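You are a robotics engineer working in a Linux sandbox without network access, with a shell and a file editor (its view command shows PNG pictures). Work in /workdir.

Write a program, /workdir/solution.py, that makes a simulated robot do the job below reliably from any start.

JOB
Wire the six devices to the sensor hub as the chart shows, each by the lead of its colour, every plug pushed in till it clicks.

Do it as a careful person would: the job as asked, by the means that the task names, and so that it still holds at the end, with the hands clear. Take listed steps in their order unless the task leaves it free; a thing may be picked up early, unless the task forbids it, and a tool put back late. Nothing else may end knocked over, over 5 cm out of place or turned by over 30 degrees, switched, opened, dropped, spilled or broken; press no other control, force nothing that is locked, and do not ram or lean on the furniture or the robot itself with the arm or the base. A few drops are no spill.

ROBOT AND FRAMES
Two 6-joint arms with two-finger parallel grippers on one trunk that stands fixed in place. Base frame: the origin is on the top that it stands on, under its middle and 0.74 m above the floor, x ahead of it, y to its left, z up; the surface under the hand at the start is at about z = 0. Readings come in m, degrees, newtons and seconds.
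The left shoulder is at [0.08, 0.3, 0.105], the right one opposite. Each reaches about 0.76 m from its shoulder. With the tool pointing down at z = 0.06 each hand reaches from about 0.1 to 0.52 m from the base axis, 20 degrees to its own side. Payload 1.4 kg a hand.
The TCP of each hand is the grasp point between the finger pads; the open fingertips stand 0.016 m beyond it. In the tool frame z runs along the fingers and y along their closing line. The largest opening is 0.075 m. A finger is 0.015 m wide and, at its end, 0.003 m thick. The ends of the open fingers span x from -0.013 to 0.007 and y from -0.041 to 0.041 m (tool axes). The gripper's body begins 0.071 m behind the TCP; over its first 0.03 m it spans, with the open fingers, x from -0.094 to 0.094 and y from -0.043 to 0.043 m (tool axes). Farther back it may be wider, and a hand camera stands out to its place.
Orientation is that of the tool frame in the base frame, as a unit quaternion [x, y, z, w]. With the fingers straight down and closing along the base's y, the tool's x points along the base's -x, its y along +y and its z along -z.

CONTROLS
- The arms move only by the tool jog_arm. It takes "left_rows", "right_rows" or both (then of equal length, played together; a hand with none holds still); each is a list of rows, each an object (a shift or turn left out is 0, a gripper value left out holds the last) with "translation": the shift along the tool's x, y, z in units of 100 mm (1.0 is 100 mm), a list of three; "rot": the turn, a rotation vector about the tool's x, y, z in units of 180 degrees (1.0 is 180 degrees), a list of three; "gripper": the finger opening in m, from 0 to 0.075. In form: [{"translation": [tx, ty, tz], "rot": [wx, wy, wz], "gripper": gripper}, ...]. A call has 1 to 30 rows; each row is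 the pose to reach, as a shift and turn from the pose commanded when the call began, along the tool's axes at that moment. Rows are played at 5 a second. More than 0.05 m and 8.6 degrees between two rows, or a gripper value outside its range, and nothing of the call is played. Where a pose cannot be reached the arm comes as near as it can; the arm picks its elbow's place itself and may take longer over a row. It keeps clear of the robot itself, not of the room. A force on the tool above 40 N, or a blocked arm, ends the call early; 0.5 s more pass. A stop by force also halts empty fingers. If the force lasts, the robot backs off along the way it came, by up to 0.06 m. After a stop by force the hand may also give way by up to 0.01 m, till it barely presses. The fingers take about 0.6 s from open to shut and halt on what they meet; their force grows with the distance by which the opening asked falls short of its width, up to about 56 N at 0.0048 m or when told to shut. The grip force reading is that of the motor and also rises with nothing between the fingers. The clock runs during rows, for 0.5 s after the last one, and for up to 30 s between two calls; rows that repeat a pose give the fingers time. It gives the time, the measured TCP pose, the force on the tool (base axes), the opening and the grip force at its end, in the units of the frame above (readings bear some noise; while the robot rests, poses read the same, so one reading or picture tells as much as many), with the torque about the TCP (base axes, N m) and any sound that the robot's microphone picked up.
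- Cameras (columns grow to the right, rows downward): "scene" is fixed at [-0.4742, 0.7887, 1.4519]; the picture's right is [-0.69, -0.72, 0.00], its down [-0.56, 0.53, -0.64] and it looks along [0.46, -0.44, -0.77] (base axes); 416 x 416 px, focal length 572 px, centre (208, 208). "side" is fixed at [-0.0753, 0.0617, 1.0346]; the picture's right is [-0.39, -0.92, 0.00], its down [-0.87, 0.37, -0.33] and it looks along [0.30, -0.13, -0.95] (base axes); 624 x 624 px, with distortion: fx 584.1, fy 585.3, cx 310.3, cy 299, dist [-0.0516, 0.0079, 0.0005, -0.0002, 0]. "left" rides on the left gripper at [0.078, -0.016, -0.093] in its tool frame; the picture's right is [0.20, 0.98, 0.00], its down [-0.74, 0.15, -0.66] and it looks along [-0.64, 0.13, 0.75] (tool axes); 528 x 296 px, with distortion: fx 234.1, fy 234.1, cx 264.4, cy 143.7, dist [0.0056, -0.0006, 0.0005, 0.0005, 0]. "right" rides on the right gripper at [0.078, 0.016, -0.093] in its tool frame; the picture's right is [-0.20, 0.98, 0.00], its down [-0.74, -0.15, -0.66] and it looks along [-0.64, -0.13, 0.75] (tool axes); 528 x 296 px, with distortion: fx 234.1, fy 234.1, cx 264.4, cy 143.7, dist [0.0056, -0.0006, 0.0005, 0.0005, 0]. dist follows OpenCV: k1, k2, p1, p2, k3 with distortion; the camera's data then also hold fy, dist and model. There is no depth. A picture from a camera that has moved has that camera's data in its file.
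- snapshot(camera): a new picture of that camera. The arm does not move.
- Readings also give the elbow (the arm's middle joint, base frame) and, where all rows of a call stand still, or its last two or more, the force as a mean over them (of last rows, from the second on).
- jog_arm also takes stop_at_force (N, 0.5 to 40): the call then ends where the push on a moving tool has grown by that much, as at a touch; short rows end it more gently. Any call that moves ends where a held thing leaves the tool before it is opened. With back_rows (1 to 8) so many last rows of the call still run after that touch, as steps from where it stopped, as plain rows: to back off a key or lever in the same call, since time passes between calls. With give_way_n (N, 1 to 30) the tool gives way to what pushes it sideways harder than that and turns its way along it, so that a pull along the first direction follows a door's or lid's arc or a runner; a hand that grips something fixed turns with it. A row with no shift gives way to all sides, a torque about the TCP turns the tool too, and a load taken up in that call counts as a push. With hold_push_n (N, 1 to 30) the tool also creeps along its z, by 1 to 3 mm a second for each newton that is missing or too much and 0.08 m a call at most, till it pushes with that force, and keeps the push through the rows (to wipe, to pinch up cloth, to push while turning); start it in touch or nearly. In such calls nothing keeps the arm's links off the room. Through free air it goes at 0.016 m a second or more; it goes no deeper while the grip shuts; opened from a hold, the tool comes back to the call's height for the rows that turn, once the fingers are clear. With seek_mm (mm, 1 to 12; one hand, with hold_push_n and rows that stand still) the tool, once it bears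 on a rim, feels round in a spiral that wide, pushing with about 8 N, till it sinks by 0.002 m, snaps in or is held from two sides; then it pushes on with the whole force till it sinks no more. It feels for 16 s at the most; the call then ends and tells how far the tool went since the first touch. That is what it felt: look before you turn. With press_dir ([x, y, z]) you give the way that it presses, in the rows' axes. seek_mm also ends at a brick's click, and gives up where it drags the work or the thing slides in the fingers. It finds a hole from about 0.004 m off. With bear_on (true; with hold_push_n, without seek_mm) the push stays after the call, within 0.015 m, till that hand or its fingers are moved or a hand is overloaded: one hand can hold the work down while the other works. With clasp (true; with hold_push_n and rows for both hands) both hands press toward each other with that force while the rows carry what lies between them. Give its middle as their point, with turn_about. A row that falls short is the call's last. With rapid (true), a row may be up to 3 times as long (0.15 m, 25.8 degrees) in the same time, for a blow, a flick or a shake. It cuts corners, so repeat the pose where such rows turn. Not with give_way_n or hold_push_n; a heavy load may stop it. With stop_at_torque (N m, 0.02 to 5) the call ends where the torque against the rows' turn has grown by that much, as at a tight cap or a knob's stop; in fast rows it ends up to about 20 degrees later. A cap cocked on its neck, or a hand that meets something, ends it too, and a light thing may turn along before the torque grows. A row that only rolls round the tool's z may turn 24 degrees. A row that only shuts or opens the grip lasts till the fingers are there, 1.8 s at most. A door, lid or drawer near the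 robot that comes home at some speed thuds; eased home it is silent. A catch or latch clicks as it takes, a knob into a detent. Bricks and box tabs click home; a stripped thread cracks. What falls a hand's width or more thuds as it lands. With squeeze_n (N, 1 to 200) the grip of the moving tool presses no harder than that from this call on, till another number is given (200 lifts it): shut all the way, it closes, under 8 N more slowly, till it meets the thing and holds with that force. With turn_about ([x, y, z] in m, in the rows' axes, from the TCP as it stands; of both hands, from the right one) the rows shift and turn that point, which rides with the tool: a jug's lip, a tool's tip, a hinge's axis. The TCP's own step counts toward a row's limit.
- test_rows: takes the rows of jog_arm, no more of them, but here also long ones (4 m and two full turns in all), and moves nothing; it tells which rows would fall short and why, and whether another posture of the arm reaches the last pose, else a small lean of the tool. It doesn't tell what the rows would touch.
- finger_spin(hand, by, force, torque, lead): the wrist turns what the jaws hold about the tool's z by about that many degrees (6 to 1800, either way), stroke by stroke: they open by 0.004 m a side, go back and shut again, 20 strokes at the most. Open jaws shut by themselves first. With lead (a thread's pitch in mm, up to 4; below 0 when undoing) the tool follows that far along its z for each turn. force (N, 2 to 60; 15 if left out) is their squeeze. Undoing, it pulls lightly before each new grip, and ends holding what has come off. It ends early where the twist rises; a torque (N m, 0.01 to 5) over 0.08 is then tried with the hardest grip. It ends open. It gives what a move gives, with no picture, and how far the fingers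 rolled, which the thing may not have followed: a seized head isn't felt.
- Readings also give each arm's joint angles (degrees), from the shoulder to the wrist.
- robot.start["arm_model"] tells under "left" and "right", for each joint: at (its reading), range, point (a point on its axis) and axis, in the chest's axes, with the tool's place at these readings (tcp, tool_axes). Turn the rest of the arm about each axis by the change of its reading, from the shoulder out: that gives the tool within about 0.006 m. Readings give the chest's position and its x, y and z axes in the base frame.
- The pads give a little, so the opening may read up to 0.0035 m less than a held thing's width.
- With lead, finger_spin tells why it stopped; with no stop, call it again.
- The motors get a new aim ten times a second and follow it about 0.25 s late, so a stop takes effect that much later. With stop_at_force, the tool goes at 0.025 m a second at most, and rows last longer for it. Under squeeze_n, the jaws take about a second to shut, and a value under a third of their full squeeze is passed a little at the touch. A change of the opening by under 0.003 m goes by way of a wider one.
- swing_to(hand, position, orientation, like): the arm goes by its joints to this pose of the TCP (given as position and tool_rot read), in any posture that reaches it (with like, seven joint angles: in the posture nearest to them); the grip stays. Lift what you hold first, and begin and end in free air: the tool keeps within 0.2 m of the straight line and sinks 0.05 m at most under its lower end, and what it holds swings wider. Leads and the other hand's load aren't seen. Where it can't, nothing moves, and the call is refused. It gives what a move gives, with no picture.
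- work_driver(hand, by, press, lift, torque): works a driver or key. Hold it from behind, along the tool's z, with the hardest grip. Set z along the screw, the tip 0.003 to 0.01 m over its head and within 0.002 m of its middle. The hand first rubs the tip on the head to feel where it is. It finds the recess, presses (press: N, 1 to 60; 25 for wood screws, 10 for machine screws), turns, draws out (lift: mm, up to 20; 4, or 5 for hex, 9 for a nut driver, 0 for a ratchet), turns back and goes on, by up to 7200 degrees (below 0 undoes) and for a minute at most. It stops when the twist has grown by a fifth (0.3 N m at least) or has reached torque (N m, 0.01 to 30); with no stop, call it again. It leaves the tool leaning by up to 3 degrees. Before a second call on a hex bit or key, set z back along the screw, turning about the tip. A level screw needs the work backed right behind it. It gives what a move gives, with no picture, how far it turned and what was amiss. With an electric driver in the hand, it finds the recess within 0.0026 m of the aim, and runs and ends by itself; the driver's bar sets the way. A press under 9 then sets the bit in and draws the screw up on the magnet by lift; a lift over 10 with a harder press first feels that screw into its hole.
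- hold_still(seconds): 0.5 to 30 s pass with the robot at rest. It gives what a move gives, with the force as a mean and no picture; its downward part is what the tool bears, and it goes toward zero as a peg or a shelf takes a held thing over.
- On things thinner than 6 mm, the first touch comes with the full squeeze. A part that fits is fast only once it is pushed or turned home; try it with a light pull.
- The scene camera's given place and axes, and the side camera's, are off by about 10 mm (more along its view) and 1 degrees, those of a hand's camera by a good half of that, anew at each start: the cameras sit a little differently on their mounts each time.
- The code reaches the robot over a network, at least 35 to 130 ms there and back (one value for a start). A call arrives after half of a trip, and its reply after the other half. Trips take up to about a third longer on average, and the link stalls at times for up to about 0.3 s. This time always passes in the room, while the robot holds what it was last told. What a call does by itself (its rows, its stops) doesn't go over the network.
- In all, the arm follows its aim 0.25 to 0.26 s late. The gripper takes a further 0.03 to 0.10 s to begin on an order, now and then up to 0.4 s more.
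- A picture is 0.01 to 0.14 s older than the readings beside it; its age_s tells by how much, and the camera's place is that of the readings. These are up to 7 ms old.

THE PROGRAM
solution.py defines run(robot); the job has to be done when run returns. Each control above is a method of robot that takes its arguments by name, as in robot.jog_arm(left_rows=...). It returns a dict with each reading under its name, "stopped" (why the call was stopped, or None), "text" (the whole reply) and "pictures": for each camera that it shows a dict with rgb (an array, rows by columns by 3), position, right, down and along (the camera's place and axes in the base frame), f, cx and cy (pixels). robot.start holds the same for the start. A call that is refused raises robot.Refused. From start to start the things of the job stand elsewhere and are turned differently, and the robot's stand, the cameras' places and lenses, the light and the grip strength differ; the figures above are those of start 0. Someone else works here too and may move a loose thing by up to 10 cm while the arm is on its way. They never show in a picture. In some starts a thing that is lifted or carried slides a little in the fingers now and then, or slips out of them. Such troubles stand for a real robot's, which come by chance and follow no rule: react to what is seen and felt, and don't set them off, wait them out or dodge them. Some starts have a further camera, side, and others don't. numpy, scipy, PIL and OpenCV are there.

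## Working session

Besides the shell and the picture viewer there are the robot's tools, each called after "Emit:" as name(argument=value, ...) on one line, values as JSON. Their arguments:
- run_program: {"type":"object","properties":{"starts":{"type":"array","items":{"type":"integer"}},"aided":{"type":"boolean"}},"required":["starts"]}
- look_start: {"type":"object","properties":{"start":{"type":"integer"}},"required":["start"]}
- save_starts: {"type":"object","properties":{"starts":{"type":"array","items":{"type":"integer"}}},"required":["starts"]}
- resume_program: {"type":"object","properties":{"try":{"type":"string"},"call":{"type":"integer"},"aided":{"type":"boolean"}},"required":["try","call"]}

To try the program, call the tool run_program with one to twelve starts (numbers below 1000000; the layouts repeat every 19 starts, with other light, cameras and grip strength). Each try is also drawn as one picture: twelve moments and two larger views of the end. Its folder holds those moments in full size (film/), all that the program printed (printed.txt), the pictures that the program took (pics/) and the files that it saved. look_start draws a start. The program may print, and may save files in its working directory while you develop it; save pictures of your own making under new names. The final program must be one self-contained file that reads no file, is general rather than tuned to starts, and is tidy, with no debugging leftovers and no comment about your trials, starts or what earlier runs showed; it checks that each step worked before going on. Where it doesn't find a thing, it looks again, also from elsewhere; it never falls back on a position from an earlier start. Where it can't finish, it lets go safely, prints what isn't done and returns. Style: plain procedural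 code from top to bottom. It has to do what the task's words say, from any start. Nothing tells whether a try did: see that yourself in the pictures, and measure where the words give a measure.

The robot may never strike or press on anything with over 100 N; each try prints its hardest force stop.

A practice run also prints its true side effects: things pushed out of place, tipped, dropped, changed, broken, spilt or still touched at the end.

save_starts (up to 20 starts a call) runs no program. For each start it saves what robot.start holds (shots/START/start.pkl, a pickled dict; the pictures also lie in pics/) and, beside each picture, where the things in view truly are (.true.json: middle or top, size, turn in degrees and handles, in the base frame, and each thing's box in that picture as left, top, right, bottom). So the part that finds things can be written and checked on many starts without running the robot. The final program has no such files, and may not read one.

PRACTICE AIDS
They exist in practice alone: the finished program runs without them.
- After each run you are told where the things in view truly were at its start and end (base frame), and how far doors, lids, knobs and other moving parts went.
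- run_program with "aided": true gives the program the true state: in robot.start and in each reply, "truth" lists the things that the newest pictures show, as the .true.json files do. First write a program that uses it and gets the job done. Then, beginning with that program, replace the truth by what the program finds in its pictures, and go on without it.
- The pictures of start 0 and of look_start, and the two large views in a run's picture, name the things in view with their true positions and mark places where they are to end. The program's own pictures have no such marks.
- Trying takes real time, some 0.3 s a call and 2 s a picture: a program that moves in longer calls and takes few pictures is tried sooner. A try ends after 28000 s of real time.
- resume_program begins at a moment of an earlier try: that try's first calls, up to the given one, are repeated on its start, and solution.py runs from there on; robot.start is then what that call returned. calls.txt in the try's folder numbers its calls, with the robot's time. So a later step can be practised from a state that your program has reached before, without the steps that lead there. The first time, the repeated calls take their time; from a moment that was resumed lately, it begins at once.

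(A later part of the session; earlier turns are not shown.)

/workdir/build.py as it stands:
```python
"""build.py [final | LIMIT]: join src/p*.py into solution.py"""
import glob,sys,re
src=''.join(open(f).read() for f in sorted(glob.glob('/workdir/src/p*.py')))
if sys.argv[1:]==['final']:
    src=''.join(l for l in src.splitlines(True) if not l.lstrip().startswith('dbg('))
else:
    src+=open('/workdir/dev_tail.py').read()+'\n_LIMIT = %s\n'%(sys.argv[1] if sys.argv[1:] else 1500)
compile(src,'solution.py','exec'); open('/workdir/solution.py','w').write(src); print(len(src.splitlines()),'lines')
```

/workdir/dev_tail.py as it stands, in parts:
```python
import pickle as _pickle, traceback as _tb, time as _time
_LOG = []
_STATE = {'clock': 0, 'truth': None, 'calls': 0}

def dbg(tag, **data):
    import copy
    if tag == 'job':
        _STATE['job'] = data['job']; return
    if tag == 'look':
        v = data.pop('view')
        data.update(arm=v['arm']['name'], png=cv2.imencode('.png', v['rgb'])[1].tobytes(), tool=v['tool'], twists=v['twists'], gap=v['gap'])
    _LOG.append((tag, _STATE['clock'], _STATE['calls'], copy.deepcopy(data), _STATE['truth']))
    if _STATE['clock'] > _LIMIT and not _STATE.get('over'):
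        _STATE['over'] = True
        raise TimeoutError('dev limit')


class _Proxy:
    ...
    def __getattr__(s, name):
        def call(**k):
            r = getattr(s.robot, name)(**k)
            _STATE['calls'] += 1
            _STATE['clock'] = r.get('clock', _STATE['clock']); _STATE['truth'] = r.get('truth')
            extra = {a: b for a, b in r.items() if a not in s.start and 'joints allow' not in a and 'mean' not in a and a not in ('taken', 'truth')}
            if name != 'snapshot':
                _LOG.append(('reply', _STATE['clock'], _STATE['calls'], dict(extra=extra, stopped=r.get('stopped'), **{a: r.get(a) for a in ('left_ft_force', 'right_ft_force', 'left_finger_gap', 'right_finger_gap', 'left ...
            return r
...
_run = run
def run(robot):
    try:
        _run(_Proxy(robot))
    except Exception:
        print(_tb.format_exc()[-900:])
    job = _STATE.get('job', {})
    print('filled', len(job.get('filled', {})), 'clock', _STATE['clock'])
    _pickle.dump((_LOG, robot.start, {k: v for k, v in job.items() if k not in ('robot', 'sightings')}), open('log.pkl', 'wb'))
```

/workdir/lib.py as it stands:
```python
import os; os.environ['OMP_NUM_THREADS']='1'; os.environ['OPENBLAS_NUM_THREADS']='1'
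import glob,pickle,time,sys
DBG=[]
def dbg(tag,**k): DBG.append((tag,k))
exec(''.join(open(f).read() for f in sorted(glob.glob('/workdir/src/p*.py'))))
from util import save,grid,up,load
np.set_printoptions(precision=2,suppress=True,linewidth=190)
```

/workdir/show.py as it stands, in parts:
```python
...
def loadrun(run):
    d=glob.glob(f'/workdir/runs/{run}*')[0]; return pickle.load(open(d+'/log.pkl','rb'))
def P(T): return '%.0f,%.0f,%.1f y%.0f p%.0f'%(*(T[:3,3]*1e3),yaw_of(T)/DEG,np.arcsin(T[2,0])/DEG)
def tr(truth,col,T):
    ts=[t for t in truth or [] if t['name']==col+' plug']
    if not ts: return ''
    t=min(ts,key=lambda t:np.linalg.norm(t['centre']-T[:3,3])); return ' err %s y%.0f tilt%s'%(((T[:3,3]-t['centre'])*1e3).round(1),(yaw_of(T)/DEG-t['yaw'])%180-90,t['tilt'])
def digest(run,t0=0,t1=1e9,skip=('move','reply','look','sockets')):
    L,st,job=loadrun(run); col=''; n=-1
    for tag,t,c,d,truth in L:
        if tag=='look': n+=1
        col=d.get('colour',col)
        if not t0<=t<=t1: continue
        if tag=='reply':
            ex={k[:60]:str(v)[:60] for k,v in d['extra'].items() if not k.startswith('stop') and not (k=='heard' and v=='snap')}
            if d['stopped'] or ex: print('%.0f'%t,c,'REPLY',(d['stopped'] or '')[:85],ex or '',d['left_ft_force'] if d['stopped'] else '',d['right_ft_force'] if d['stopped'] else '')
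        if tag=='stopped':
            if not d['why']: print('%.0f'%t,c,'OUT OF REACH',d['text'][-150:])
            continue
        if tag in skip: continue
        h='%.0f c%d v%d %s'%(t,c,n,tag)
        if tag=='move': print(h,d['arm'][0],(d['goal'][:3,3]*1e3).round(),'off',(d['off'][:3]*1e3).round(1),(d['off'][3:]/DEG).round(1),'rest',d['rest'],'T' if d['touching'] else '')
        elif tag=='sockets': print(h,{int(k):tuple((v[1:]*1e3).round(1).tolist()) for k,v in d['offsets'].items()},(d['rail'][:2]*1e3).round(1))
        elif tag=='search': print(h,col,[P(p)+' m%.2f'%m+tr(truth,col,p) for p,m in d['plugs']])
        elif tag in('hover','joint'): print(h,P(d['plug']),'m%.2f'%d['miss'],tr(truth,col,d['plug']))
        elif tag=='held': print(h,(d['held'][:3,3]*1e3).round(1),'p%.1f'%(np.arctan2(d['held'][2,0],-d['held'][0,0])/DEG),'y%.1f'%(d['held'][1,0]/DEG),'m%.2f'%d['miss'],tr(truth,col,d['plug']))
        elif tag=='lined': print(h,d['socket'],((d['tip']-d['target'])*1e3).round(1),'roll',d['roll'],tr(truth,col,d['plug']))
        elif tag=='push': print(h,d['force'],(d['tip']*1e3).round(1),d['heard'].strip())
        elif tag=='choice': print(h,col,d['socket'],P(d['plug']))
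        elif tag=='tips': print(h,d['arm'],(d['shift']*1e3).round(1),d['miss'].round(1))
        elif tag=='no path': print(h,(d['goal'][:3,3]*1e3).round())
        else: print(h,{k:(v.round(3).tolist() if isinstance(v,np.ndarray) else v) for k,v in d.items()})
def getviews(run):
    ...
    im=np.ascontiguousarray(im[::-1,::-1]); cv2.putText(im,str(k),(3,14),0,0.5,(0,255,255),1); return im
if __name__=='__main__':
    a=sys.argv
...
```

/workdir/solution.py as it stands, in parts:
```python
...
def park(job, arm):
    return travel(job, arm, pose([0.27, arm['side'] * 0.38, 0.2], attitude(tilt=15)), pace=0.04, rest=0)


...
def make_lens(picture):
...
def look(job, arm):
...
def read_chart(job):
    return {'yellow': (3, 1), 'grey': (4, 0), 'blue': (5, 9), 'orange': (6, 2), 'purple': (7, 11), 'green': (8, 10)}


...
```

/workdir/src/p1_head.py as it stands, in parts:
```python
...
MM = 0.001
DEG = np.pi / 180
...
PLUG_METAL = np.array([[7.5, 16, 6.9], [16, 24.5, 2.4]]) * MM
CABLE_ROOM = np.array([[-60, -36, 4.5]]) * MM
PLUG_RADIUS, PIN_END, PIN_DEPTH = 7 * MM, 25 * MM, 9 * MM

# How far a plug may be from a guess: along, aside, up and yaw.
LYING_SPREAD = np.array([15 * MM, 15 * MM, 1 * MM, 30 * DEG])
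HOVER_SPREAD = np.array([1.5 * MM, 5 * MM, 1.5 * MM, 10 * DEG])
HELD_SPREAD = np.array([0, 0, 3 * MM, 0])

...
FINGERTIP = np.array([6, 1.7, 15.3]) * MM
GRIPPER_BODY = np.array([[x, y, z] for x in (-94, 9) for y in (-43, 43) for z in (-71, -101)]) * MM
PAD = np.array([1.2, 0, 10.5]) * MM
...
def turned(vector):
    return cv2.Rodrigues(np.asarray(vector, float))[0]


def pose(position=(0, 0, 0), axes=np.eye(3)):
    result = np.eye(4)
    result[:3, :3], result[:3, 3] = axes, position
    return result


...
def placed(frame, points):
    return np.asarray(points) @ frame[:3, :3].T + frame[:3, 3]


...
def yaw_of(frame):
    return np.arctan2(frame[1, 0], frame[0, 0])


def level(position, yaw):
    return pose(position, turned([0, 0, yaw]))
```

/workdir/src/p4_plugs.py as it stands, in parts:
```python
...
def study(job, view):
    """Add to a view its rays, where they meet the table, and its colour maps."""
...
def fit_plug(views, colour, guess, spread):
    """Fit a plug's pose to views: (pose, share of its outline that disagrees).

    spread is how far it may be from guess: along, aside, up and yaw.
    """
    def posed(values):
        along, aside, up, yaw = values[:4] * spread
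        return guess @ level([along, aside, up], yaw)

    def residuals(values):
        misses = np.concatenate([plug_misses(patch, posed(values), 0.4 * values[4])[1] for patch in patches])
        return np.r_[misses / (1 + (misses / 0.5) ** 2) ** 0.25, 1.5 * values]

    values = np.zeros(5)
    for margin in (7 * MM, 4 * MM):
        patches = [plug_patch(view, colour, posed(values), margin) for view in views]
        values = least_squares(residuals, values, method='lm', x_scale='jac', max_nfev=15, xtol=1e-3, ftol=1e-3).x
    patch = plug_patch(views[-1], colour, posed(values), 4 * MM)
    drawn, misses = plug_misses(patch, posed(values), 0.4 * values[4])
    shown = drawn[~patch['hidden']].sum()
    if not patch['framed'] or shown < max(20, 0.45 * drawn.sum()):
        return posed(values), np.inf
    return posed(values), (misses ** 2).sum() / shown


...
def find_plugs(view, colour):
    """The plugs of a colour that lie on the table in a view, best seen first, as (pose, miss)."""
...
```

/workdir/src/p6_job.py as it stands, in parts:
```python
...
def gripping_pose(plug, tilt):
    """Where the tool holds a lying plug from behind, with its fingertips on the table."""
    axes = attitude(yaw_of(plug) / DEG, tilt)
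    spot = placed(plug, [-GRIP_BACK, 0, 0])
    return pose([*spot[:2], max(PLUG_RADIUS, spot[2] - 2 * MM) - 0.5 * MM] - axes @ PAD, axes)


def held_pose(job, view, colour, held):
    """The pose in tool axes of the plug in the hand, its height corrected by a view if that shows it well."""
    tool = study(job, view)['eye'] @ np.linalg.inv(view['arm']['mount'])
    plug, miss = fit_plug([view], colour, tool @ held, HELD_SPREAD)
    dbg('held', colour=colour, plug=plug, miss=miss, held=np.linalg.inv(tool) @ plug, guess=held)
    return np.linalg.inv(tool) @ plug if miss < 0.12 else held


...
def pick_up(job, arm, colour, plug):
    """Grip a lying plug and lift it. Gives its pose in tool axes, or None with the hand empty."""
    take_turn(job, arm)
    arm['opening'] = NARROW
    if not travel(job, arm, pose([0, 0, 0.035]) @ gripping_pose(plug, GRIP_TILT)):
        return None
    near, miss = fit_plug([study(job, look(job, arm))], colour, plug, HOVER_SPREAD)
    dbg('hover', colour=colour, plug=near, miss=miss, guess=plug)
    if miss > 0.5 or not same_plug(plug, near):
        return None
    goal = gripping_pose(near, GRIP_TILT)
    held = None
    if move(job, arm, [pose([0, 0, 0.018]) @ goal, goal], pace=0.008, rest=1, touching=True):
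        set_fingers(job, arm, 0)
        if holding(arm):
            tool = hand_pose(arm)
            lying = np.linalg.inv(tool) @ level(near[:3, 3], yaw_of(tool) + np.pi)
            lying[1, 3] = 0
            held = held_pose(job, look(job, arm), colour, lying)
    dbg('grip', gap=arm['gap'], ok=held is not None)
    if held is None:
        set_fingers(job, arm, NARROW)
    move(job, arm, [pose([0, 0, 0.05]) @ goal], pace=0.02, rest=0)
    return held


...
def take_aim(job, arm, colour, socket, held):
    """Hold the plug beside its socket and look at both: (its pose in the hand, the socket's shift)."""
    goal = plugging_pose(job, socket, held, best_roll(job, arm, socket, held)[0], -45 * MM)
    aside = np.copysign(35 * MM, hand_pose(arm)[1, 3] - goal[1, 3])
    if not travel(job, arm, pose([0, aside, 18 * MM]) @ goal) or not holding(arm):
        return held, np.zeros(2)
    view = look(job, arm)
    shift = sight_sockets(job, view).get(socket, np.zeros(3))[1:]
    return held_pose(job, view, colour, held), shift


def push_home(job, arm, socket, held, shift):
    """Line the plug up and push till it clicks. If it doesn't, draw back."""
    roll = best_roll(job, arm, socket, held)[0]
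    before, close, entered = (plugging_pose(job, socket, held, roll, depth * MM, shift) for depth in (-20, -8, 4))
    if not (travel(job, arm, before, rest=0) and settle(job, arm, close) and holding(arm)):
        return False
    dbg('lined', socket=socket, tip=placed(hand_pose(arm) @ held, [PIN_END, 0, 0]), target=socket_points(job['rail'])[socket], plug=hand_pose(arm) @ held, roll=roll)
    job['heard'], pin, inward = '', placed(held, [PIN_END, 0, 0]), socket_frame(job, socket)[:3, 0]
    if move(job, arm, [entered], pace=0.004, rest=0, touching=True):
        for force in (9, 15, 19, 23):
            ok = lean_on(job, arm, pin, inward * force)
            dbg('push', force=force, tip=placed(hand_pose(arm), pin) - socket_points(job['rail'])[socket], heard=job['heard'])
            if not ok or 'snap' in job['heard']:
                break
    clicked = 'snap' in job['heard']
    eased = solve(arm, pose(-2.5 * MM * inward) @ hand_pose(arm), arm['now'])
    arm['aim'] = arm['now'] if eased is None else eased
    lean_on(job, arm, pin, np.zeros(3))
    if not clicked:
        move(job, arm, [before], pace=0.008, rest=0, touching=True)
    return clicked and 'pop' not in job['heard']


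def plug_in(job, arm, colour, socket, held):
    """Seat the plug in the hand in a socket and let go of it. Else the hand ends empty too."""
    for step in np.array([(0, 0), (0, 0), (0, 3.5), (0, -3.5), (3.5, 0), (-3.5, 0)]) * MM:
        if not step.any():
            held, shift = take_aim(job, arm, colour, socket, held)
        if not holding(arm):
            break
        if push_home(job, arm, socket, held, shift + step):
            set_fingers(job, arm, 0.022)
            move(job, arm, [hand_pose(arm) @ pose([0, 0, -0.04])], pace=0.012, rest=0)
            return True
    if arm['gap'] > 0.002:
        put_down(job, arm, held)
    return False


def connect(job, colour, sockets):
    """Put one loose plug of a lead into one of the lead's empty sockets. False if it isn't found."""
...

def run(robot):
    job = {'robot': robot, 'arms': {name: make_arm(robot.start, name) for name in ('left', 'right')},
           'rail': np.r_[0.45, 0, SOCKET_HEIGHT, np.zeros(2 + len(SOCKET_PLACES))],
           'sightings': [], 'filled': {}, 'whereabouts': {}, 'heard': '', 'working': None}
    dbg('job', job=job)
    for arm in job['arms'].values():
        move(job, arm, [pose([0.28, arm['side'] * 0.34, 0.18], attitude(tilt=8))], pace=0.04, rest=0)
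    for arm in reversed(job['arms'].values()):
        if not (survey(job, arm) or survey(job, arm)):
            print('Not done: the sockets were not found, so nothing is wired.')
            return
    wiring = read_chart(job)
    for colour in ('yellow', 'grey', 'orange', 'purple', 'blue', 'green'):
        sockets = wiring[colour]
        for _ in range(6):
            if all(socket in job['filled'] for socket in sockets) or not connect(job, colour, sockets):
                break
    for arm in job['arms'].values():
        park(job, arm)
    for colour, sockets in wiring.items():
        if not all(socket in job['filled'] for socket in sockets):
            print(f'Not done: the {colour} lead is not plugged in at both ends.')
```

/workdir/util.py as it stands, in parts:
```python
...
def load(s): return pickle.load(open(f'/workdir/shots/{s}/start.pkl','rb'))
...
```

```bash
cd /workdir && python3 - <<'E'
s=open('dev_tail.py').read()
s=s.replace("""    if tag == 'look':""","""    if tag in ('checkpoint', 'grip'):
        job = _STATE['job']
        rays = {n: a['lens'].pop('rays') for n, a in job['arms'].items()}
        blob = _pickle.dumps(({k: v for k, v in job.items() if k != 'robot'}, data))
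        for n, a in job['arms'].items(): a['lens']['rays'] = rays[n]
        _CHECK.append((tag, _STATE['clock'], _STATE['calls'], blob))
        if tag == 'checkpoint': return
    if tag == 'look':""")
s=s.replace("_LOG = []","_LOG = []\n_CHECK = []")
s=s.replace("""        _run(_Proxy(robot))
""","""        if _RESUME:
            import base64, zlib
            job, data = _pickle.loads(zlib.decompress(base64.b64decode(_RESUME[1])))
            _STATE.update(job=job, calls=_RESUME[0], clock=_RESUME[2])
            for a in job['arms'].values():
                m = a['lens']['matrix']
                a['lens'] = make_lens(dict(rgb=np.zeros((296, 528)), f=m[0, 0], fy=m[1, 1], cx=m[0, 2], cy=m[1, 2], dist=a['lens']['distortion']))
            job['robot'] = _Proxy(robot)
            experiment(job, data)
        else:
            _run(_Proxy(robot))
""")
s=s.replace("[-900:]","[-500:] if 'dev limit' not in _tb.format_exc() else 'dev limit'")
s=s.replace("    job = _STATE.get('job', {})\n","    job = _STATE.get('job', {})\n    _pickle.dump(_CHECK, open('check.pkl', 'wb'))\n")
s=s.replace("if a not in s.start and 'joints allow'","if a not in s.start and not a.startswith(('left', 'right', 'chest', 'clock', 'text', 'pictures')) and 'joints allow'")
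s+="\n\ndef experiment(job, data):\n    wire_up(job)\n"
open('dev_tail.py','w').write(s)
open('build.py','w').write('''"""build.py final | LIMIT | LIMIT RUN TIME TAG [experiment.py]: join src/p*.py into solution.py"""
import glob,sys,re,pickle,base64,zlib
a=sys.argv[1:]
src=''.join(open(f).read() for f in sorted(glob.glob('/workdir/src/p*.py')))
if a==['final']:
    src=''.join(l for l in src.splitlines(True) if not l.lstrip().startswith('dbg('))
else:
    src+=open('/workdir/dev_tail.py').read()+'\\n_LIMIT = %s\\n_RESUME = None\\n'%(a[0] if a else 1500)
    if a[1:]:
        d=glob.glob(f'/workdir/runs/{a[1]}*')[0]
        tag,t,c,blob=[k for k in pickle.load(open(d+'/check.pkl','rb')) if k[1]<=float(a[2]) and k[0]==a[3]][-1]
        src+='_RESUME = (%d, %r, %r)\\n'%(c,base64.b64encode(zlib.compress(blob)),t)
        if a[4:]: src+=open(a[4]).read()
        print('resume try',d.split('/')[-1],'call',c,'time',t)
compile(src,'solution.py','exec'); open('/workdir/solution.py','w').write(src); print(len(src.splitlines()),'lines')
''')
s=open('src/p6_job.py').read()
a=s.index("    wiring = read_chart(job)")
s=s[:a]+"""    job['wiring'] = read_chart(job)
    wire_up(job)
"""
s=s.replace("def run(robot):",'''def wire_up(job):
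    for colour in ('yellow', 'grey', 'orange', 'purple', 'blue', 'green'):
        sockets = job['wiring'][colour]
        for _ in range(4):
            dbg('checkpoint')
            if all(socket in job['filled'] for socket in sockets) or not connect(job, colour, sockets):
                break
    for arm in job['arms'].values():
        park(job, arm)
    for colour, sockets in job['wiring'].items():
        if not all(socket in job['filled'] for socket in sockets):
            print(f'Not done: the {colour} lead is not plugged in at both ends.')


def run(robot):''')
s=s.replace("dbg('grip', gap=arm['gap'], ok=held is not None)","dbg('grip', gap=arm['gap'], ok=held is not None, held=held, arm=arm['name'], colour=colour)")
# pivot model in the hand
s=s.replace('''def held_pose(job, view, colour, held):
    """The pose in tool axes of the plug in the hand, its height corrected by a view if that shows it well."""''','''def held_pose(job, view, colour, held, spread):
    """The pose in tool axes of the plug in the hand, corrected by a view if that shows it well."""''')
s=s.replace("tool @ held, HELD_SPREAD)","tool @ held, spread)").replace("if miss < 0.12 else held","if miss < 0.07 else held")
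s=s.replace("held_pose(job, look(job, arm), colour, lying)","held_pose(job, look(job, arm), colour, lying, GRIPPED_SPREAD)")
s=s.replace("held_pose(job, view, colour, held), shift","held_pose(job, view, colour, held, CARRIED_SPREAD), shift")
s=s.replace("level(near[:3, 3], yaw_of(tool) + np.pi)","level([*near[:2, 3], PLUG_RADIUS], yaw_of(tool) + np.pi)")
open('src/p6_job.py','w').write(s)
s=open('src/p4_plugs.py').read()
s=s.replace("along, aside, up and yaw.","along, aside, up, yaw, and dip about its collar.")
s=s.replace("""        along, aside, up, yaw = values[:4] * spread
        return guess @ level([along, aside, up], yaw)""","""        along, aside, up, yaw, dip = values[:5] * spread
        return guess @ level([along, aside, up], yaw) @ pose(COLLAR, turned([0, dip, 0])) @ pose(-COLLAR)""")
s=s.replace("0.4 * values[4]","0.4 * values[5]").replace("values = np.zeros(5)","values = np.zeros(6)")
open('src/p4_plugs.py','w').write(s)
s=open('src/p1_head.py').read()
s=s.replace("""along, aside, up and yaw.
LYING_SPREAD = np.array([15 * MM, 15 * MM, 1 * MM, 30 * DEG])
HOVER_SPREAD = np.array([1.5 * MM, 5 * MM, 1.5 * MM, 10 * DEG])
HELD_SPREAD = np.array([0, 0, 3 * MM, 0])""","""along, aside, up, yaw and dip.
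LYING_SPREAD = np.array([15 * MM, 15 * MM, 1 * MM, 30 * DEG, 2 * DEG])
HOVER_SPREAD = np.array([1.5 * MM, 5 * MM, 1.5 * MM, 10 * DEG, 4 * DEG])
GRIPPED_SPREAD = np.array([0, 0, 0, 0, 8 * DEG])
CARRIED_SPREAD = np.array([0, 0, 2 * MM, 0, 0])""")
s=s.replace("CABLE_ROOM =","COLLAR = np.array([16 * MM, 0, 0])\nCABLE_ROOM =")
open('src/p1_head.py','w').write(s)
E
cat > t3.py <<'E'
from show import *
for run in ('011','012'):
  V,job=getviews(run)
  for k,v in enumerate(V):
    for tag,d in v['fits']:
        study(dict(rail=v['rail']),v); col=d['colour']
        if tag=='hover':
            p,m=fit_plug([v],col,level(d['guess'][:3,3],yaw_of(d['guess'])),HOVER_SPREAD); print(k,col,'hover',P(p),round(m,2),tr(v['truth'],col,p))
        if tag=='search':
            for p,m in find_plugs(v,col): print(k,col,'search',P(p),round(m,2),tr(v['truth'],col,p))
            break
        if tag!='held' or v['tool'][2,3]>0.03: continue
        tool=v['eye']@np.linalg.inv(v['arm']['mount'])
        g=tool@d['guess']; g=level([*g[:2,3],0.007],yaw_of(g))
        p,m=fit_plug([v],col,g,GRIPPED_SPREAD)
        print(k,col,'GRIP',P(p),round(m,2),tr(v['truth'],col,p),'toolz',round(tool[2,3]*1e3,1))
E
python3 t3.py | grep -v "yellow search"
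```

```text
15 yellow hover 407,74,8.7 y-1 p-1 0.01  err [-4.7  0.5  1.7] y-0 tilt90
16 yellow GRIP 408,72,8.1 y-5 p-4 0.02  err [-6.4  3.   0.1] y-1 tilt91 toolz 19.0
20 yellow hover 432,92,8.3 y3 p-1 0.01  err [-5.7  1.5  1.3] y-1 tilt90
21 yellow GRIP 431,91,7.6 y1 p-2 0.02  err [-8.8  2.6  0.6] y1 tilt91 toolz 18.1
25 yellow hover 424,77,8.1 y-7 p-1 0.01  err [-3.6  3.4  1.1] y-1 tilt90
26 yellow GRIP 418,77,8.3 y-7 p-5 0.08  err [-11.9   3.2   0.3] y-2 tilt91 toolz 19.2
30 yellow hover 414,205,8.5 y22 p0 0.08  err [-3.5  1.4  1.5] y0 tilt90
31 yellow GRIP 413,205,8.0 y19 p-4 0.18  err [-7.5  1.4  1. ] y-0 tilt91 toolz 18.3
35 yellow hover 418,55,8.9 y-13 p-2 0.01  err [-3.8  2.6  1.9] y0 tilt90
36 yellow GRIP 414,53,8.7 y-14 p-6 0.07  err [-10.3   4.7   0.7] y-1 tilt90 toolz 19.1
15 yellow hover 408,74,8.1 y-1 p-1 0.01  err [-4.2  1.2  1.1] y-0 tilt90
16 yellow GRIP 408,74,8.1 y-2 p-4 0.02  err [-3.9  3.6  0.1] y0 tilt91 toolz 18.9
19 yellow hover 432,9,7.6 y-42 p-1 0.01  err [-3.   3.   0.6] y-1 tilt90
20 yellow GRIP 431,6,7.9 y-42 p-3 0.01  err [-4.1  4.  -0.1] y-0 tilt92 toolz 18.7
22 grey search 296,149,6.9 y40 p0 0.15  err [-2.8  4.7 -0.1] y2 tilt90
22 grey search 283,158,6.9 y28 p-0 0.16  err [-2.3  3.8 -0.1] y-1 tilt90
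23 grey hover 296,150,8.3 y38 p-4 inf  err [-3.1  6.   1.3] y0 tilt90
24 grey search 291,158,7.0 y25 p-0 0.02  err [-1.2  3.1 -0. ] y-2 tilt90
24 grey search 302,142,7.0 y44 p-0 0.05  err [-2.3  3.1 -0. ] y1 tilt90
25 grey hover 300,145,8.3 y48 p-4 inf  err [-4.2  6.3  1.3] y5 tilt90
26 grey search 298,161,7.0 y32 p-0 0.02  err [-1.5  3.9 -0. ] y-0 tilt90
26 grey search 310,138,6.9 y44 p0 0.02  err [-1.1  3.6 -0.1] y1 tilt90
27 grey hover 309,139,7.9 y45 p-4 inf  err [-1.9  5.4  0.9] y2 tilt90
28 grey GRIP 307,142,8.3 y44 p-5 inf  err [-1.7  4.8  0.3] y-1 tilt91 toolz 20.4
31 grey search 388,19,7.0 y-33 p-0 0.03  err [ 1.  -0.9 -3. ] y-1 tilt79
31 grey search 322,211,6.9 y37 p-0 0.07  err [-1.1  3.8 -0.1] y0 tilt90
32 grey hover 388,18,8.8 y-32 p-8 0.03  err [ 1.  -1.9 -1.2] y-0 tilt79
33 grey GRIP 389,16,10.8 y-34 p-14 0.23  err [ 0.7 -0.7  0.8] y-0 tilt80 toolz 19.1
36 grey search 329,231,6.9 y45 p-0 0.04  err [-1.6  3.2 -0.1] y-1 tilt90
36 grey search 389,18,7.0 y-27 p-0 0.04  err [ 1.2 -1.8 -3. ] y2 tilt77
37 grey hover 391,20,8.6 y-30 p-8 0.07  err [ 2.9  0.5 -1.4] y-1 tilt77
38 grey GRIP 391,17,12.2 y-35 p-19 0.11  err [1.3 0.2 2.2] y1 tilt77 toolz 19.0
```

```bash
cd /workdir && python3 - <<'E'
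s=open('src/p6_job.py').read()
s=s.replace("""            lying = np.linalg.inv(tool) @ level([*near[:2, 3], PLUG_RADIUS], yaw_of(tool) + np.pi)
""","""            table = min(placed(tool, FINGER_END)[2], 3 * MM)
            lying = np.linalg.inv(tool) @ level([*near[:2, 3], table + PLUG_RADIUS], yaw_of(tool) + np.pi)
""")
s=s.replace("return pose([*spot[:2], max(PLUG_RADIUS, spot[2] - 2 * MM) - 0.5 * MM] - axes @ PAD, axes)","return pose([*spot[:2], 5.5 * MM] - axes @ PAD, axes)")
s=s.replace("    dbg('lined',","    dbg('extra', n=look(job, arm) and 0)\n    dbg('lined',")
s=s.replace("(0, 0), (0, 0), (0, 3.5), (0, -3.5), (3.5, 0), (-3.5, 0)","(0, 0), (0, -3.5), (0, 3.5), (0, 0)")
open('src/p6_job.py','w').write(s)
s=open('src/p1_head.py').read()
s=s.replace("GRIPPER_BODY =","FINGER_END = np.array([7, 0, 16]) * MM\nGRIPPER_BODY =")
open('src/p1_head.py','w').write(s)
s=open('show.py').read()
s=s.replace("skip=('move','reply','look','sockets')","skip=('move','reply','look','sockets','extra')")
s=s.replace("        elif tag=='no path'","        elif tag=='grip': print(h,d['gap'],d['ok'])\n        elif tag=='no path'")
open('show.py','w').write(s)
E
python3 build.py 600
```

```text
997 lines
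```

Emit:
run_program(starts=[1,2,6,13], aided=true)

```text
start 1: the program ran to its end; ended at 601 s after 437 calls; force stops 5, the hardest at 43 N; side effects: sw green lead a is still touched; sw purple lead is still touched; picture: runs/013_start1/film.png
truly, at the start (base frame, m): grey lead middle [0.175, 0.083, 0.003]; grey plug middle [0.262, 0.158, 0.007], turned -69.0 degrees; grey plug middle [0.29, 0.141, 0.007], turned -52.0 degrees; yellow lead middle [0.179, -0.015, 0.005]; yellow plug middle [0.3, 0.01, 0.007], turned 106.0 degrees; yellow plug middle [0.29, -0.049, 0.008], turned 64.0 degrees; orange lead middle [0.241, 0.283, 0.003]; orange plug middle [0.368, 0.292, 0.007], turned -100.0 degrees; orange plug middle [0.356, 0.229, 0.007], turned -100.0 degrees; blue lead middle [0.24, -0.281, 0.005]; blue plug middle [0.364, -0.244, 0.007], turned -83.0 degrees; blue plug middle [0.36, -0.302, 0.007], turned -87.0 degrees; green lead middle [0.191, -0.361, 0.004]; green plug middle [0.308, -0.404, 0.007], turned -122.0 degrees; green plug middle [0.274, -0.458, 0.007], turned -125.0 degrees; purple lead middle [0.252, -0.171, 0.003]
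truly, at the end (base frame, m): grey lead middle [0.314, 0.129, 0.018]; grey plug middle [0.404, 0.286, 0.035], turned -87.0 degrees; grey plug middle [0.405, -0.025, 0.035], turned -91.0 degrees; yellow lead middle [0.309, 0.091, 0.013]; yellow plug middle [0.372, 0.164, 0.007], turned 109.0 degrees; yellow plug middle [0.404, 0.018, 0.035], turned 88.0 degrees; orange lead middle [0.264, -0.029, 0.012]; orange plug middle [0.319, 0.129, 0.009], turned -38.0 degrees; orange plug middle [0.405, -0.109, 0.035], turned -91.0 degrees; blue lead middle [0.286, -0.192, 0.015]; blue plug middle [0.404, -0.068, 0.035], turned -87.0 degrees; blue plug middle [0.34, -0.297, 0.007], turned -87.0 degrees; green lead middle [0.225, -0.292, 0.004]; green plug middle [0.301, -0.388, 0.007], turned -155.0 degrees; green plug middle [0.258, -0.415, 0.007], turned -154.0 degrees; purple lead middle [0.317, -0.294, 0.023]
dev limit
filled 8 clock 601.2

start 2: the program ran to its end; ended at 473 s after 350 calls; force stops 1, the hardest at 40 N; side effects: none; picture: runs/013_start2/film.png
truly, at the start (base frame, m): grey lead middle [0.229, 0.125, 0.003]; grey plug middle [0.331, 0.201, 0.007], turned -68.0 degrees; grey plug middle [0.355, 0.142, 0.007], turned -68.0 degrees; yellow lead middle [0.231, -0.026, 0.004]; yellow plug middle [0.336, 0.046, 0.007], turned -68.0 degrees; yellow plug middle [0.357, -0.015, 0.007], turned -70.0 degrees; orange lead middle [0.25, 0.3, 0.003]; orange plug middle [0.373, 0.333, 0.007], turned -89.0 degrees; orange plug middle [0.373, 0.269, 0.007], turned -89.0 degrees; blue lead middle [0.256, -0.175, 0.003]; blue plug middle [0.38, -0.201, 0.007], turned -116.0 degrees; blue plug middle [0.351, -0.258, 0.007], turned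 -116.0 degrees; green lead middle [0.296, -0.382, 0.003]; green plug middle [0.409, -0.324, 0.007], turned -77.0 degrees; green plug middle [0.423, -0.387, 0.007], turned -77.0 degrees; purple lead middle [0.284, -0.093, 0.004]
truly, at the end (base frame, m): grey lead middle [0.331, 0.12, 0.01]; grey plug middle [0.418, 0.26, 0.007], turned -47.0 degrees; grey plug middle [0.454, 0.025, 0.035], turned -90.0 degrees; yellow lead middle [0.354, 0.125, 0.021]; yellow plug middle [0.454, 0.246, 0.035], turned -86.0 degrees; yellow plug middle [0.455, 0.067, 0.034], turned -89.0 degrees; orange lead middle [0.344, 0.056, 0.018]; orange plug middle [0.453, 0.157, 0.035], turned -89.0 degrees; orange plug middle [0.455, -0.059, 0.034], turned -91.0 degrees; blue lead middle [0.344, -0.123, 0.018]; blue plug middle [0.455, -0.017, 0.034], turned -90.0 degrees; blue plug middle [0.455, -0.233, 0.035], turned -91.0 degrees; green lead middle [0.339, -0.231, 0.016]; green plug middle [0.455, -0.143, 0.034], turned -89.0 degrees; green plug middle [0.455, -0.323, 0.034], turned -89.0 degrees; purple lead middle [0.372, -0.001, 0.004]
Not done: the grey lead is not plugged in at both ends.
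Not done: the purple lead is not plugged in at both ends.
filled 9 clock 472.7

start 6: the program ran to its end; ended at 601 s after 442 calls; force stops 1, the hardest at 40 N; side effects: sw green lead b is still touched; picture: runs/013_start6/film.png
truly, at the start (base frame, m): grey lead middle [0.305, 0.175, 0.005]; grey plug middle [0.398, 0.235, 0.008], turned 133.0 degrees; grey plug middle [0.43, 0.189, 0.007], turned 93.0 degrees; yellow lead middle [0.282, 0.06, 0.003]; yellow plug middle [0.41, 0.08, 0.007], turned -90.0 degrees; yellow plug middle [0.399, 0.018, 0.007], turned -99.0 degrees; orange lead middle [0.267, 0.389, 0.003]; orange plug middle [0.391, 0.413, 0.007], turned -93.0 degrees; orange plug middle [0.387, 0.349, 0.007], turned -93.0 degrees; blue lead middle [0.256, -0.155, 0.003]; blue plug middle [0.381, -0.176, 0.007], turned -114.0 degrees; blue plug middle [0.354, -0.235, 0.007], turned -114.0 degrees; green lead middle [0.291, -0.313, 0.003]; green plug middle [0.414, -0.284, 0.007], turned -91.0 degrees; green plug middle [0.412, -0.348, 0.007], turned -91.0 degrees; purple lead middle [0.25, -0.025, 0.003]
truly, at the end (base frame, m): grey lead middle [0.343, 0.116, 0.013]; grey plug middle [0.453, 0.139, 0.007], turned 115.0 degrees; grey plug middle [0.454, 0.075, 0.034], turned 89.0 degrees; yellow lead middle [0.339, 0.177, 0.016]; yellow plug middle [0.437, 0.266, 0.007], turned -96.0 degrees; yellow plug middle [0.452, 0.116, 0.034], turned -88.0 degrees; orange lead middle [0.343, 0.101, 0.016]; orange plug middle [0.455, 0.207, 0.035], turned -90.0 degrees; orange plug middle [0.454, -0.008, 0.033], turned -91.0 degrees; blue lead middle [0.344, -0.076, 0.019]; blue plug middle [0.455, 0.033, 0.035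], turned -90.0 degrees; blue plug middle [0.455, -0.183, 0.035], turned -91.0 degrees; green lead middle [0.337, -0.18, 0.017]; green plug middle [0.455, -0.093, 0.034], turned -90.0 degrees; green plug middle [0.451, -0.273, 0.034], turned -90.0 degrees; purple lead middle [0.439, -0.088, 0.017]
dev limit
filled 10 clock 600.5

start 13: the program ran to its end; ended at 601 s after 482 calls; force stops 1, the hardest at 40 N; side effects: sw orange lead a is still touched; sw yellow lead is still touched; picture: runs/013_start13/film.png
truly, at the start (base frame, m): grey lead middle [0.253, 0.019, 0.004]; grey plug middle [0.378, 0.043, 0.007], turned -94.0 degrees; grey plug middle [0.373, -0.021, 0.007], turned -94.0 degrees; yellow lead middle [0.267, -0.022, 0.003]; yellow plug middle [0.39, 0.01, 0.007], turned -90.0 degrees; yellow plug middle [0.39, -0.054, 0.007], turned -90.0 degrees; orange lead middle [0.288, 0.117, 0.003]; orange plug middle [0.388, 0.195, 0.007], turned -67.0 degrees; orange plug middle [0.413, 0.136, 0.007], turned -67.0 degrees; blue lead middle [0.298, -0.338, 0.003]; blue plug middle [0.389, -0.249, 0.007], turned -60.0 degrees; blue plug middle [0.421, -0.305, 0.007], turned -60.0 degrees; green lead middle [0.258, -0.445, 0.003]; green plug middle [0.376, -0.398, 0.007], turned -83.0 degrees; green plug middle [0.384, -0.462, 0.007], turned -83.0 degrees; purple lead middle [0.225, -0.143, 0.003]
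truly, at the end (base frame, m): grey lead middle [0.338, -0.071, 0.014]; grey plug middle [0.376, 0.048, 0.008], turned -33.0 degrees; grey plug middle [0.455, -0.025, 0.035], turned -90.0 degrees; yellow lead middle [0.349, -0.107, 0.017]; yellow plug middle [0.461, -0.083, 0.016], turned -24.0 degrees; yellow plug middle [0.445, -0.134, 0.007], turned -83.0 degrees; orange lead middle [0.326, -0.049, 0.011]; orange plug middle [0.446, -0.111, 0.028], turned -91.0 degrees; orange plug middle [0.38, 0.075, 0.007], turned -46.0 degrees; blue lead middle [0.298, -0.338, 0.003]; blue plug middle [0.389, -0.249, 0.007], turned -60.0 degrees; blue plug middle [0.421, -0.305, 0.007], turned -60.0 degrees; green lead middle [0.258, -0.445, 0.003]; green plug middle [0.376, -0.398, 0.007], turned -83.0 degrees; green plug middle [0.384, -0.462, 0.007], turned -83.0 degrees; purple lead middle [0.229, -0.151, 0.003]
dev limit
filled 2 clock 601.1
```

```bash
cd /workdir && cat > br.py <<'E'
"""br.py RUN [t0 t1]: one line per attempt"""
from show import *
def near(truth,col,p):
    ts=[t for t in truth or [] if t['name']==col+' plug']
    return min(ts,key=lambda t:np.linalg.norm(t['centre']-p)) if ts else None
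def brief(run,t0=0,t1=1e9):
    L,st,job=loadrun(run); col=''; n=-1; out=''; 
    def add(s):
        nonlocal out
        if t0<=t<=t1: out+=s
    for tag,t,c,d,truth in L:
        if tag=='look': n+=1
        col=d.get('colour',col)
        if tag=='search':
            add('\n%.0f v%d %s '%(t,n,col[:4])+'|'.join('%.0f,%.0f y%.0f m%.2f'%(*p[:2,3]*1e3,yaw_of(p)/DEG,m) for p,m in d['plugs']))
        elif tag=='choice': add(' >s%d'%d['socket'])
        elif tag=='hover':
            q=near(truth,col,d['plug'][:3,3]); add(' hov%d m%.2f p%.0f'%(n,d['miss'],np.arcsin(d['plug'][2,0])/DEG)+('/%d'%-abs(q['tilt']-90) if q else ''))
        elif tag=='held':
            if d['plug'][2,3]<0.03: add(' G p%.0f m%.2f'%(np.arcsin(d['plug'][2,0])/DEG,d['miss']))
            else: add(' A%.1f m%.2f'%((np.linalg.inv(d['guess'])@d['held'])[2,3]*1e3,d['miss']))
        elif tag=='grip' and not d['ok']: add(' NOGRIP %.1f'%(d['gap']*1e3))
        elif tag=='lined': add(' L%d'%n); k=0
        elif tag=='push':
            if 'snap' in d['heard']: add(' snap%d'%d['force']+(' POP' if 'pop' in d['heard'] else ''))
            elif d['force']>=23: add(' x%.0f'%(d['tip'][0]*1e3))
        elif tag=='filled': add(' OK')
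        elif tag=='no path': add(' nopath%s'%(d['goal'][:3,3]*1e3).round().astype(int).tolist())
        elif tag=='stopped' and not d['why']: add(' REACH')
        elif tag=='reply':
            if d['stopped']: add(' [%.0f %s]'%(t,d['stopped'].split('):')[-1].split('(the read')[0].split(';')[0].replace('the force on the tool passed its limit at','F').strip()[:45]))
            h=d['extra'].get('heard')
            if h and h!='snap': add(' <%s>'%h)
            for e in d['extra']:
                if 'leant' in e: add(' LEANT')
        elif tag=='note': add(' '+d['s'])
    print('==',run,out)
if __name__=='__main__':
    a=sys.argv[1:]; ts=[float(x) for x in a if '_' not in x]
    for r in a:
        if '_' in r: brief(r+'/' if False else r,*ts)
E
sed -i "s#glob.glob(f'/workdir/runs/{run}\*')\[0\]#(glob.glob(f'/workdir/runs/{run}') or glob.glob(f'/workdir/runs/{run}*'))[0]#" show.py
sed -i "s#d=glob.glob(f'/workdir/runs/{a\[1\]}\*')\[0\]#d=(glob.glob(f'/workdir/runs/{a[1]}') or glob.glob(f'/workdir/runs/{a[1]}*'))[0]#" build.py
python3 br.py 013_start1 013_start2 | cut -c1-260
```

```text
== 013_start1 
54 v14 yell 287,-43 y-26 m0.01|298,16 y15 m0.01 >s1 hov15 m0.02 p-0/0 G p4 m0.04 A-0.7 m0.37 L18 [76 the arm was blocked] x3 L19 [91 the arm was blocked] x2 L20 [106 the arm was blocked] x9 A0.2 m0.06 L22 snap19 OK
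129 v23 yell 290,61 y-75 m0.02|357,229 y20 m0.23 >s3 hov24 m0.02 p-1/0 [138 F 40 N] G p5 m0.05 A-0.1 m0.23 L27 snap15 OK
163 v28 grey 279,176 y28 m0.03|290,147 y40 m0.04 >s0 hov29 m0.23 p-4/0 G p-9 m0.64 A-1.9 m0.49 L32 [185 the arm was blocked] snap23 OK
193 v33 grey 364,90 y-40 m0.05 >s4 hov34 m0.05 p-2/0 G p5 minf A-2.2 m0.21 L37 snap19 OK
223 v38 oran 356,234 y-11 m0.04|367,297 y-11 m0.05 >s6 hov39 m0.16 p1/0 [230 F 40 N] NOGRIP 16.6
235 v40 oran 358,233 y-13 m0.04|365,298 y-10 m0.08 >s6 hov41 m0.19 p0/0 G p0 m0.12 A-0.5 m0.04 L44 snap15 OK
263 v45 oran 357,185 y46 m0.03 >s2 hov46 m0.03 p-1/-1 G p3 minf A0.0 minf L49 [292 the arm was blocked] x-2 A-0.6 minf L51 [309 the arm was blocked] REACH
322 v52 oran 338,126 y44 m0.03 >s2 hov53 m0.08 p-2/-9 G p-4 minf A-0.3 m0.22 L56 [348 the arm was blocked] x2 L57 [361 the arm was blocked] x2 L58 [374 the arm was blocked] x2 A-1.0 m0.24 L60 x13
406 v61 purp 371,-145 y24 m0.01|346,-86 y23 m0.15 >s11 hov62 m0.01 p0/0 G p-2 m0.03 A0.4 m0.07 L65 snap9 OK
431 v66 purp 336,-155 y63 m0.01 >s7 hov67 m0.02 p3/0 G p3 m0.07 A-0.6 m0.07 L70 snap23 OK
466 v71 blue 353,-300 y3 m0.01|359,-264 y-3 m0.01 >s5 hov72 m0.01 p-2/0 [472 F 40 N] NOGRIP 15.3
478 v73 blue 368,-265 y-4 m0.01|354,-301 y3 m0.01 >s5 hov74 m0.01 p-2/0 G p-3 m0.11 A-0.7 m0.19 L77 snap15 OK
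505 v78 blue 389,-310 y10 m0.01 >s9 hov79 m0.01 p-1/0 [512 F 40 N] G p-2 m0.12 A-0.5 m0.06 L82 [529 the arm was blocked] x1 L83 [544 the arm was blocked] x1 L84 [555 the arm was blocked] A0.1 m0.07 L86 [571 the arm was blocked] x1
582 v87 blue 331,-286 y4 m0.01 >s9 hov88 m0.01 p-3/-1 [588 F 43 N] NOGRIP 27.0
593 v89 gree 250,-411 y-64 m0.02|290,-380 y-64 m0.03 >s8 hov90 m0.03 p-6/0
== 013_start2 
53 v14 yell 355,-16 y21 m0.01|333,46 y23 m0.01 >s1 hov15 m0.01 p-0/0 G p3 m0.03 A0.0 m0.37 L18 [73 the arm was blocked] snap23 OK
81 v19 yell 403,-33 y-45 m0.01 >s3 hov20 m0.01 p-2/0 G p-2 m0.01 A-0.3 m0.01 L23 snap15 OK
109 v24 grey 353,141 y24 m0.03|329,200 y19 m0.09 >s4 hov25 m0.09 p-3/0 G p-1 m0.26 A-2.4 m0.22 L28 x8 L29 x9 L30 snap19 OK
162 v31 grey 
165 v32 grey 
167 v33 grey 
170 v34 grey 409,257 y40 m0.09 >s0 hov35 minf p-1/0
178 v36 grey 411,259 y42 m0.04 >s0 hov37 minf p-0/0
185 v38 grey 411,259 y41 m0.07 >s0 hov39 minf p1/0
193 v40 oran 371,332 y1 m0.01|371,268 y1 m0.01 >s6 hov41 m0.01 p-1/0 G p0 m0.02 A-0.0 m0.04 L44 snap15 OK
218 v45 oran 363,268 y69 m0.01 >s2 hov46 m0.03 p1/0 G p8 m0.11 A-1.4 m0.03 L49 x17 <pop> L50 [256 the arm was blocked] x5 L51 [267 the arm was blocked] x5 A-0.3 m0.04 L53 snap23 OK
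292 v54 purp 384,-127 y-72 m0.01|431,-105 y-74 m0.02 >s7 nopath[427, -95, 49]
294 v55 purp 384,-128 y-72 m0.01|430,-106 y-74 m0.02 >s7 nopath[427, -95, 49]
296 v56 purp 384,-128 y-72 m0.01|431,-106 y-74 m0.02 >s7 nopath[428, -95, 49]
298 v57 purp 384,-127 y-72 m0.01|431,-105 y-74 m0.02 >s7 nopath[428, -94, 49]
300 v58 blue 349,-258 y-27 m0.01|378,-200 y-27 m0.01 >s5 hov59 m0.01 p-3/0 G p-0 m0.06 A0.1 m0.09 L62 snap15 OK
330 v63 blue 356,-256 y-56 m0.01 >s9 hov64 m0.01 p-2/0 [337 F 40 N] NOGRIP 16.5
343 v65 blue 352,-259 y-59 m0.01 >s9 hov66 m0.01 p-2/0 G p3 m0.06 A0.1 m0.07 L69 [368 the arm was blocked] x2 L70 [380 the arm was blocked] x2 L71 [392 the arm was blocked] x3 A0.0 m0.07 L73 snap19 OK
414 v74 gree 407,-325 y13 m0.01|420,-388 y13 m0.01 >s8 hov75 m0.02 p-3/0 G p-1 m0.11 A-0.3 m0.11 L78 snap19 OK
443 v79 gree 422,-394 y-41 m0.01 >s10 hov80 m0.01 p-2/0 G p1 m0.11 A-1.4 m0.10 L83 snap19 OK
```

```bash
cd /workdir && python3 br.py 013_start6 013_start13 | cut -c1-230; python3 show.py 013_start1 v 17 18 19 20 21 22
```

```text
== 013_start6 
54 v14 yell 393,18 y-9 m0.01|404,80 y-1 m0.01 >s1 hov15 m0.01 p-1/0 G p-2 m0.03 A-2.1 m0.35 L18 [76 the arm was blocked] L19 [88 the arm was blocked] L20 snap19 OK
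109 v21 yell 403,40 y-55 m0.01 >s3 hov22 m0.01 p-0/0 G p2 m0.03 A-0.3 m0.03 L25 snap19 OK
142 v26 grey 396,239 y41 m0.05|426,192 y-0 m0.08|410,137 y-5 m0.24 >s4 hov27 m0.29 p-2/0 G p-6 m0.26 A-2.8 m0.29 L30 snap19 OK
173 v31 grey 442,135 y17 m0.06|410,96 y-14 m0.23 >s0 hov32 minf p-2/0
181 v33 grey 442,137 y20 m0.09 >s0 hov34 minf p-2/0
189 v35 grey 441,137 y21 m0.04 >s0 hov36 minf p-3/0
196 v37 oran 388,416 y-4 m0.01|384,351 y-4 m0.01 >s6 hov38 m0.01 p-3/0 G p-1 m0.05 A-0.0 m0.04 L41 snap15 OK
227 v42 oran 380,289 y51 m0.02 >s2 hov43 m0.02 p-1/0 G p0 m0.04 A0.4 minf L46 [252 the arm was blocked] L47 [266 the arm was blocked] L48 [279 the arm was blocked] L49 [295 the arm was blocked]
307 v50 oran 397,224 y26 m0.01 >s2 hov51 m0.01 p-1/0 G p-0 m0.02 <pop> A-0.9 minf L54 [329 the arm was blocked] x1 L55 [343 the arm was blocked] x1 L56 [355 the arm was blocked] snap23 OK
364 v57 purp 370,-35 y-21 m0.01|347,-96 y-21 m0.01 >s7 hov58 m0.01 p-3 G p-2 m0.05 A0.1 m0.05 L61 snap19 OK
395 v62 purp 363,-151 y-37 m0.01 >s11 hov63 m0.01 p-2 G p7 m0.10 A-2.5 m0.09 L66 [418 the arm was blocked] x0 L67 [431 the arm was blocked] x0 L68 snap19 OK
450 v69 blue 375,-177 y-27 m0.01|348,-232 y-24 m0.01 >s5 hov70 m0.01 p1/-10 G p-6 m0.03 A-0.8 m0.06 <pop, pop>
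477 v73 blue 349,-205 y-41 m0.01|381,30 y17 m0.10 >s5 hov74 m0.17 p-0/-4 G p13 minf A-2.9 m0.34 L77 snap19 OK
506 v78 blue 352,-205 y-56 m0.01 >s9 hov79 m0.01 p-1/0 G p3 m0.06 A0.2 m0.08 L82 snap19 OK
538 v83 gree 406,-347 y-1 m0.01|408,-282 y-1 m0.01 >s8 hov84 m0.01 p-3/0 [545 F 40 N] NOGRIP 16.5
550 v85 gree 412,-279 y-0 m0.01|406,-347 y-1 m0.01 >s8 hov86 m0.01 p-2/0 G p-2 m0.11 A-0.8 m0.12 L89 snap15 OK
580 v90 gree 415,-348 y-44 m0.01 >s10 hov91 m0.02 p-3/0 G p1 m0.10 A-1.5 m0.10 L94
== 013_start13  nopath[327, 21, 140]
52 v13 yell 391,-50 y-0 m0.01|392,14 y0 m0.01 >s1 hov14 m0.02 p-3/0 G p2 m0.04 A0.7 m0.23 L17 [77 the arm was blocked] L18 [90 the arm was blocked] L19 [100 the arm was blocked] A1.0 m0.18 L21 [113 the arm was blocked]
123 v22 yell 405,-57 y-38 m0.01|398,212 y41 m0.01 >s1 hov23 m0.03 p-1/-4 G p14 m0.27 A-1.2 m0.13 L26 [148 the arm was blocked] x14 L27 [161 the arm was blocked] x7 L28 [174 the arm was blocked] x7 A-1.0 m0.08 L30 [190 the arm was 
200 v31 yell 405,-57 y-44 m0.01|379,209 y32 m0.01 >s1 hov32 m0.02 p2/0 G p7 m0.09 A-0.2 m0.26 L35 [220 the arm was blocked] x5 L36 [233 the arm was blocked] x5 L37 [245 the arm was blocked] x9 A-1.1 m0.21 L39 [262 the arm was bloc
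272 v40 yell 408,-52 y-43 m0.01|392,207 y29 m0.01 >s1 hov41 m0.02 p1/0 G p5 m0.07 A1.1 m0.28 L44 [292 the arm was blocked] x3 L45 [305 the arm was blocked] L46 [316 the arm was blocked] x9 A-0.4 m0.14 L48 [332 the arm was blocked]
339 v49 grey 388,32 y10 m0.08|381,48 y-8 m0.11 >s4 hov50 m0.07 p-5/-2 [345 F 40 N] NOGRIP 0.0
350 v51 grey 383,69 y3 m0.06|387,52 y20 m0.08 >s4 hov52 m0.09 p-4/-2 G p-3 m0.31 A-1.9 m0.14 L55 x8 L56 x8 L57 snap19 OK
407 v58 grey 386,119 y26 m0.04 >s0 hov59 m0.20 p-2/0 G p1 m0.12 A-3.1 m0.31 L62 [430 the arm was blocked (hand on something outsid] L63 [442 the arm was blocked (hand on something outsid] L64 [454 the arm was blocked (hand on some
477 v67 grey 388,299 y48 m0.07 >s0 hov68 minf p-2/0
485 v69 oran 419,202 y-40 m0.02|434,291 y-9 m0.06 >s6 hov70 m0.02 p-0/0 G p3 m0.04 <pop> A-0.0 minf L73 x7 L74 x8 L75 x7 A-0.3 m0.04 L77 x7
566 v78 oran 
568 v79 oran 393,-100 y-7 m0.02|383,86 y25 m0.08 >s6 hov80 m0.02 p-5/-8 G p-0 m0.04 A0.2 m0.07 L83 x9 L84
```

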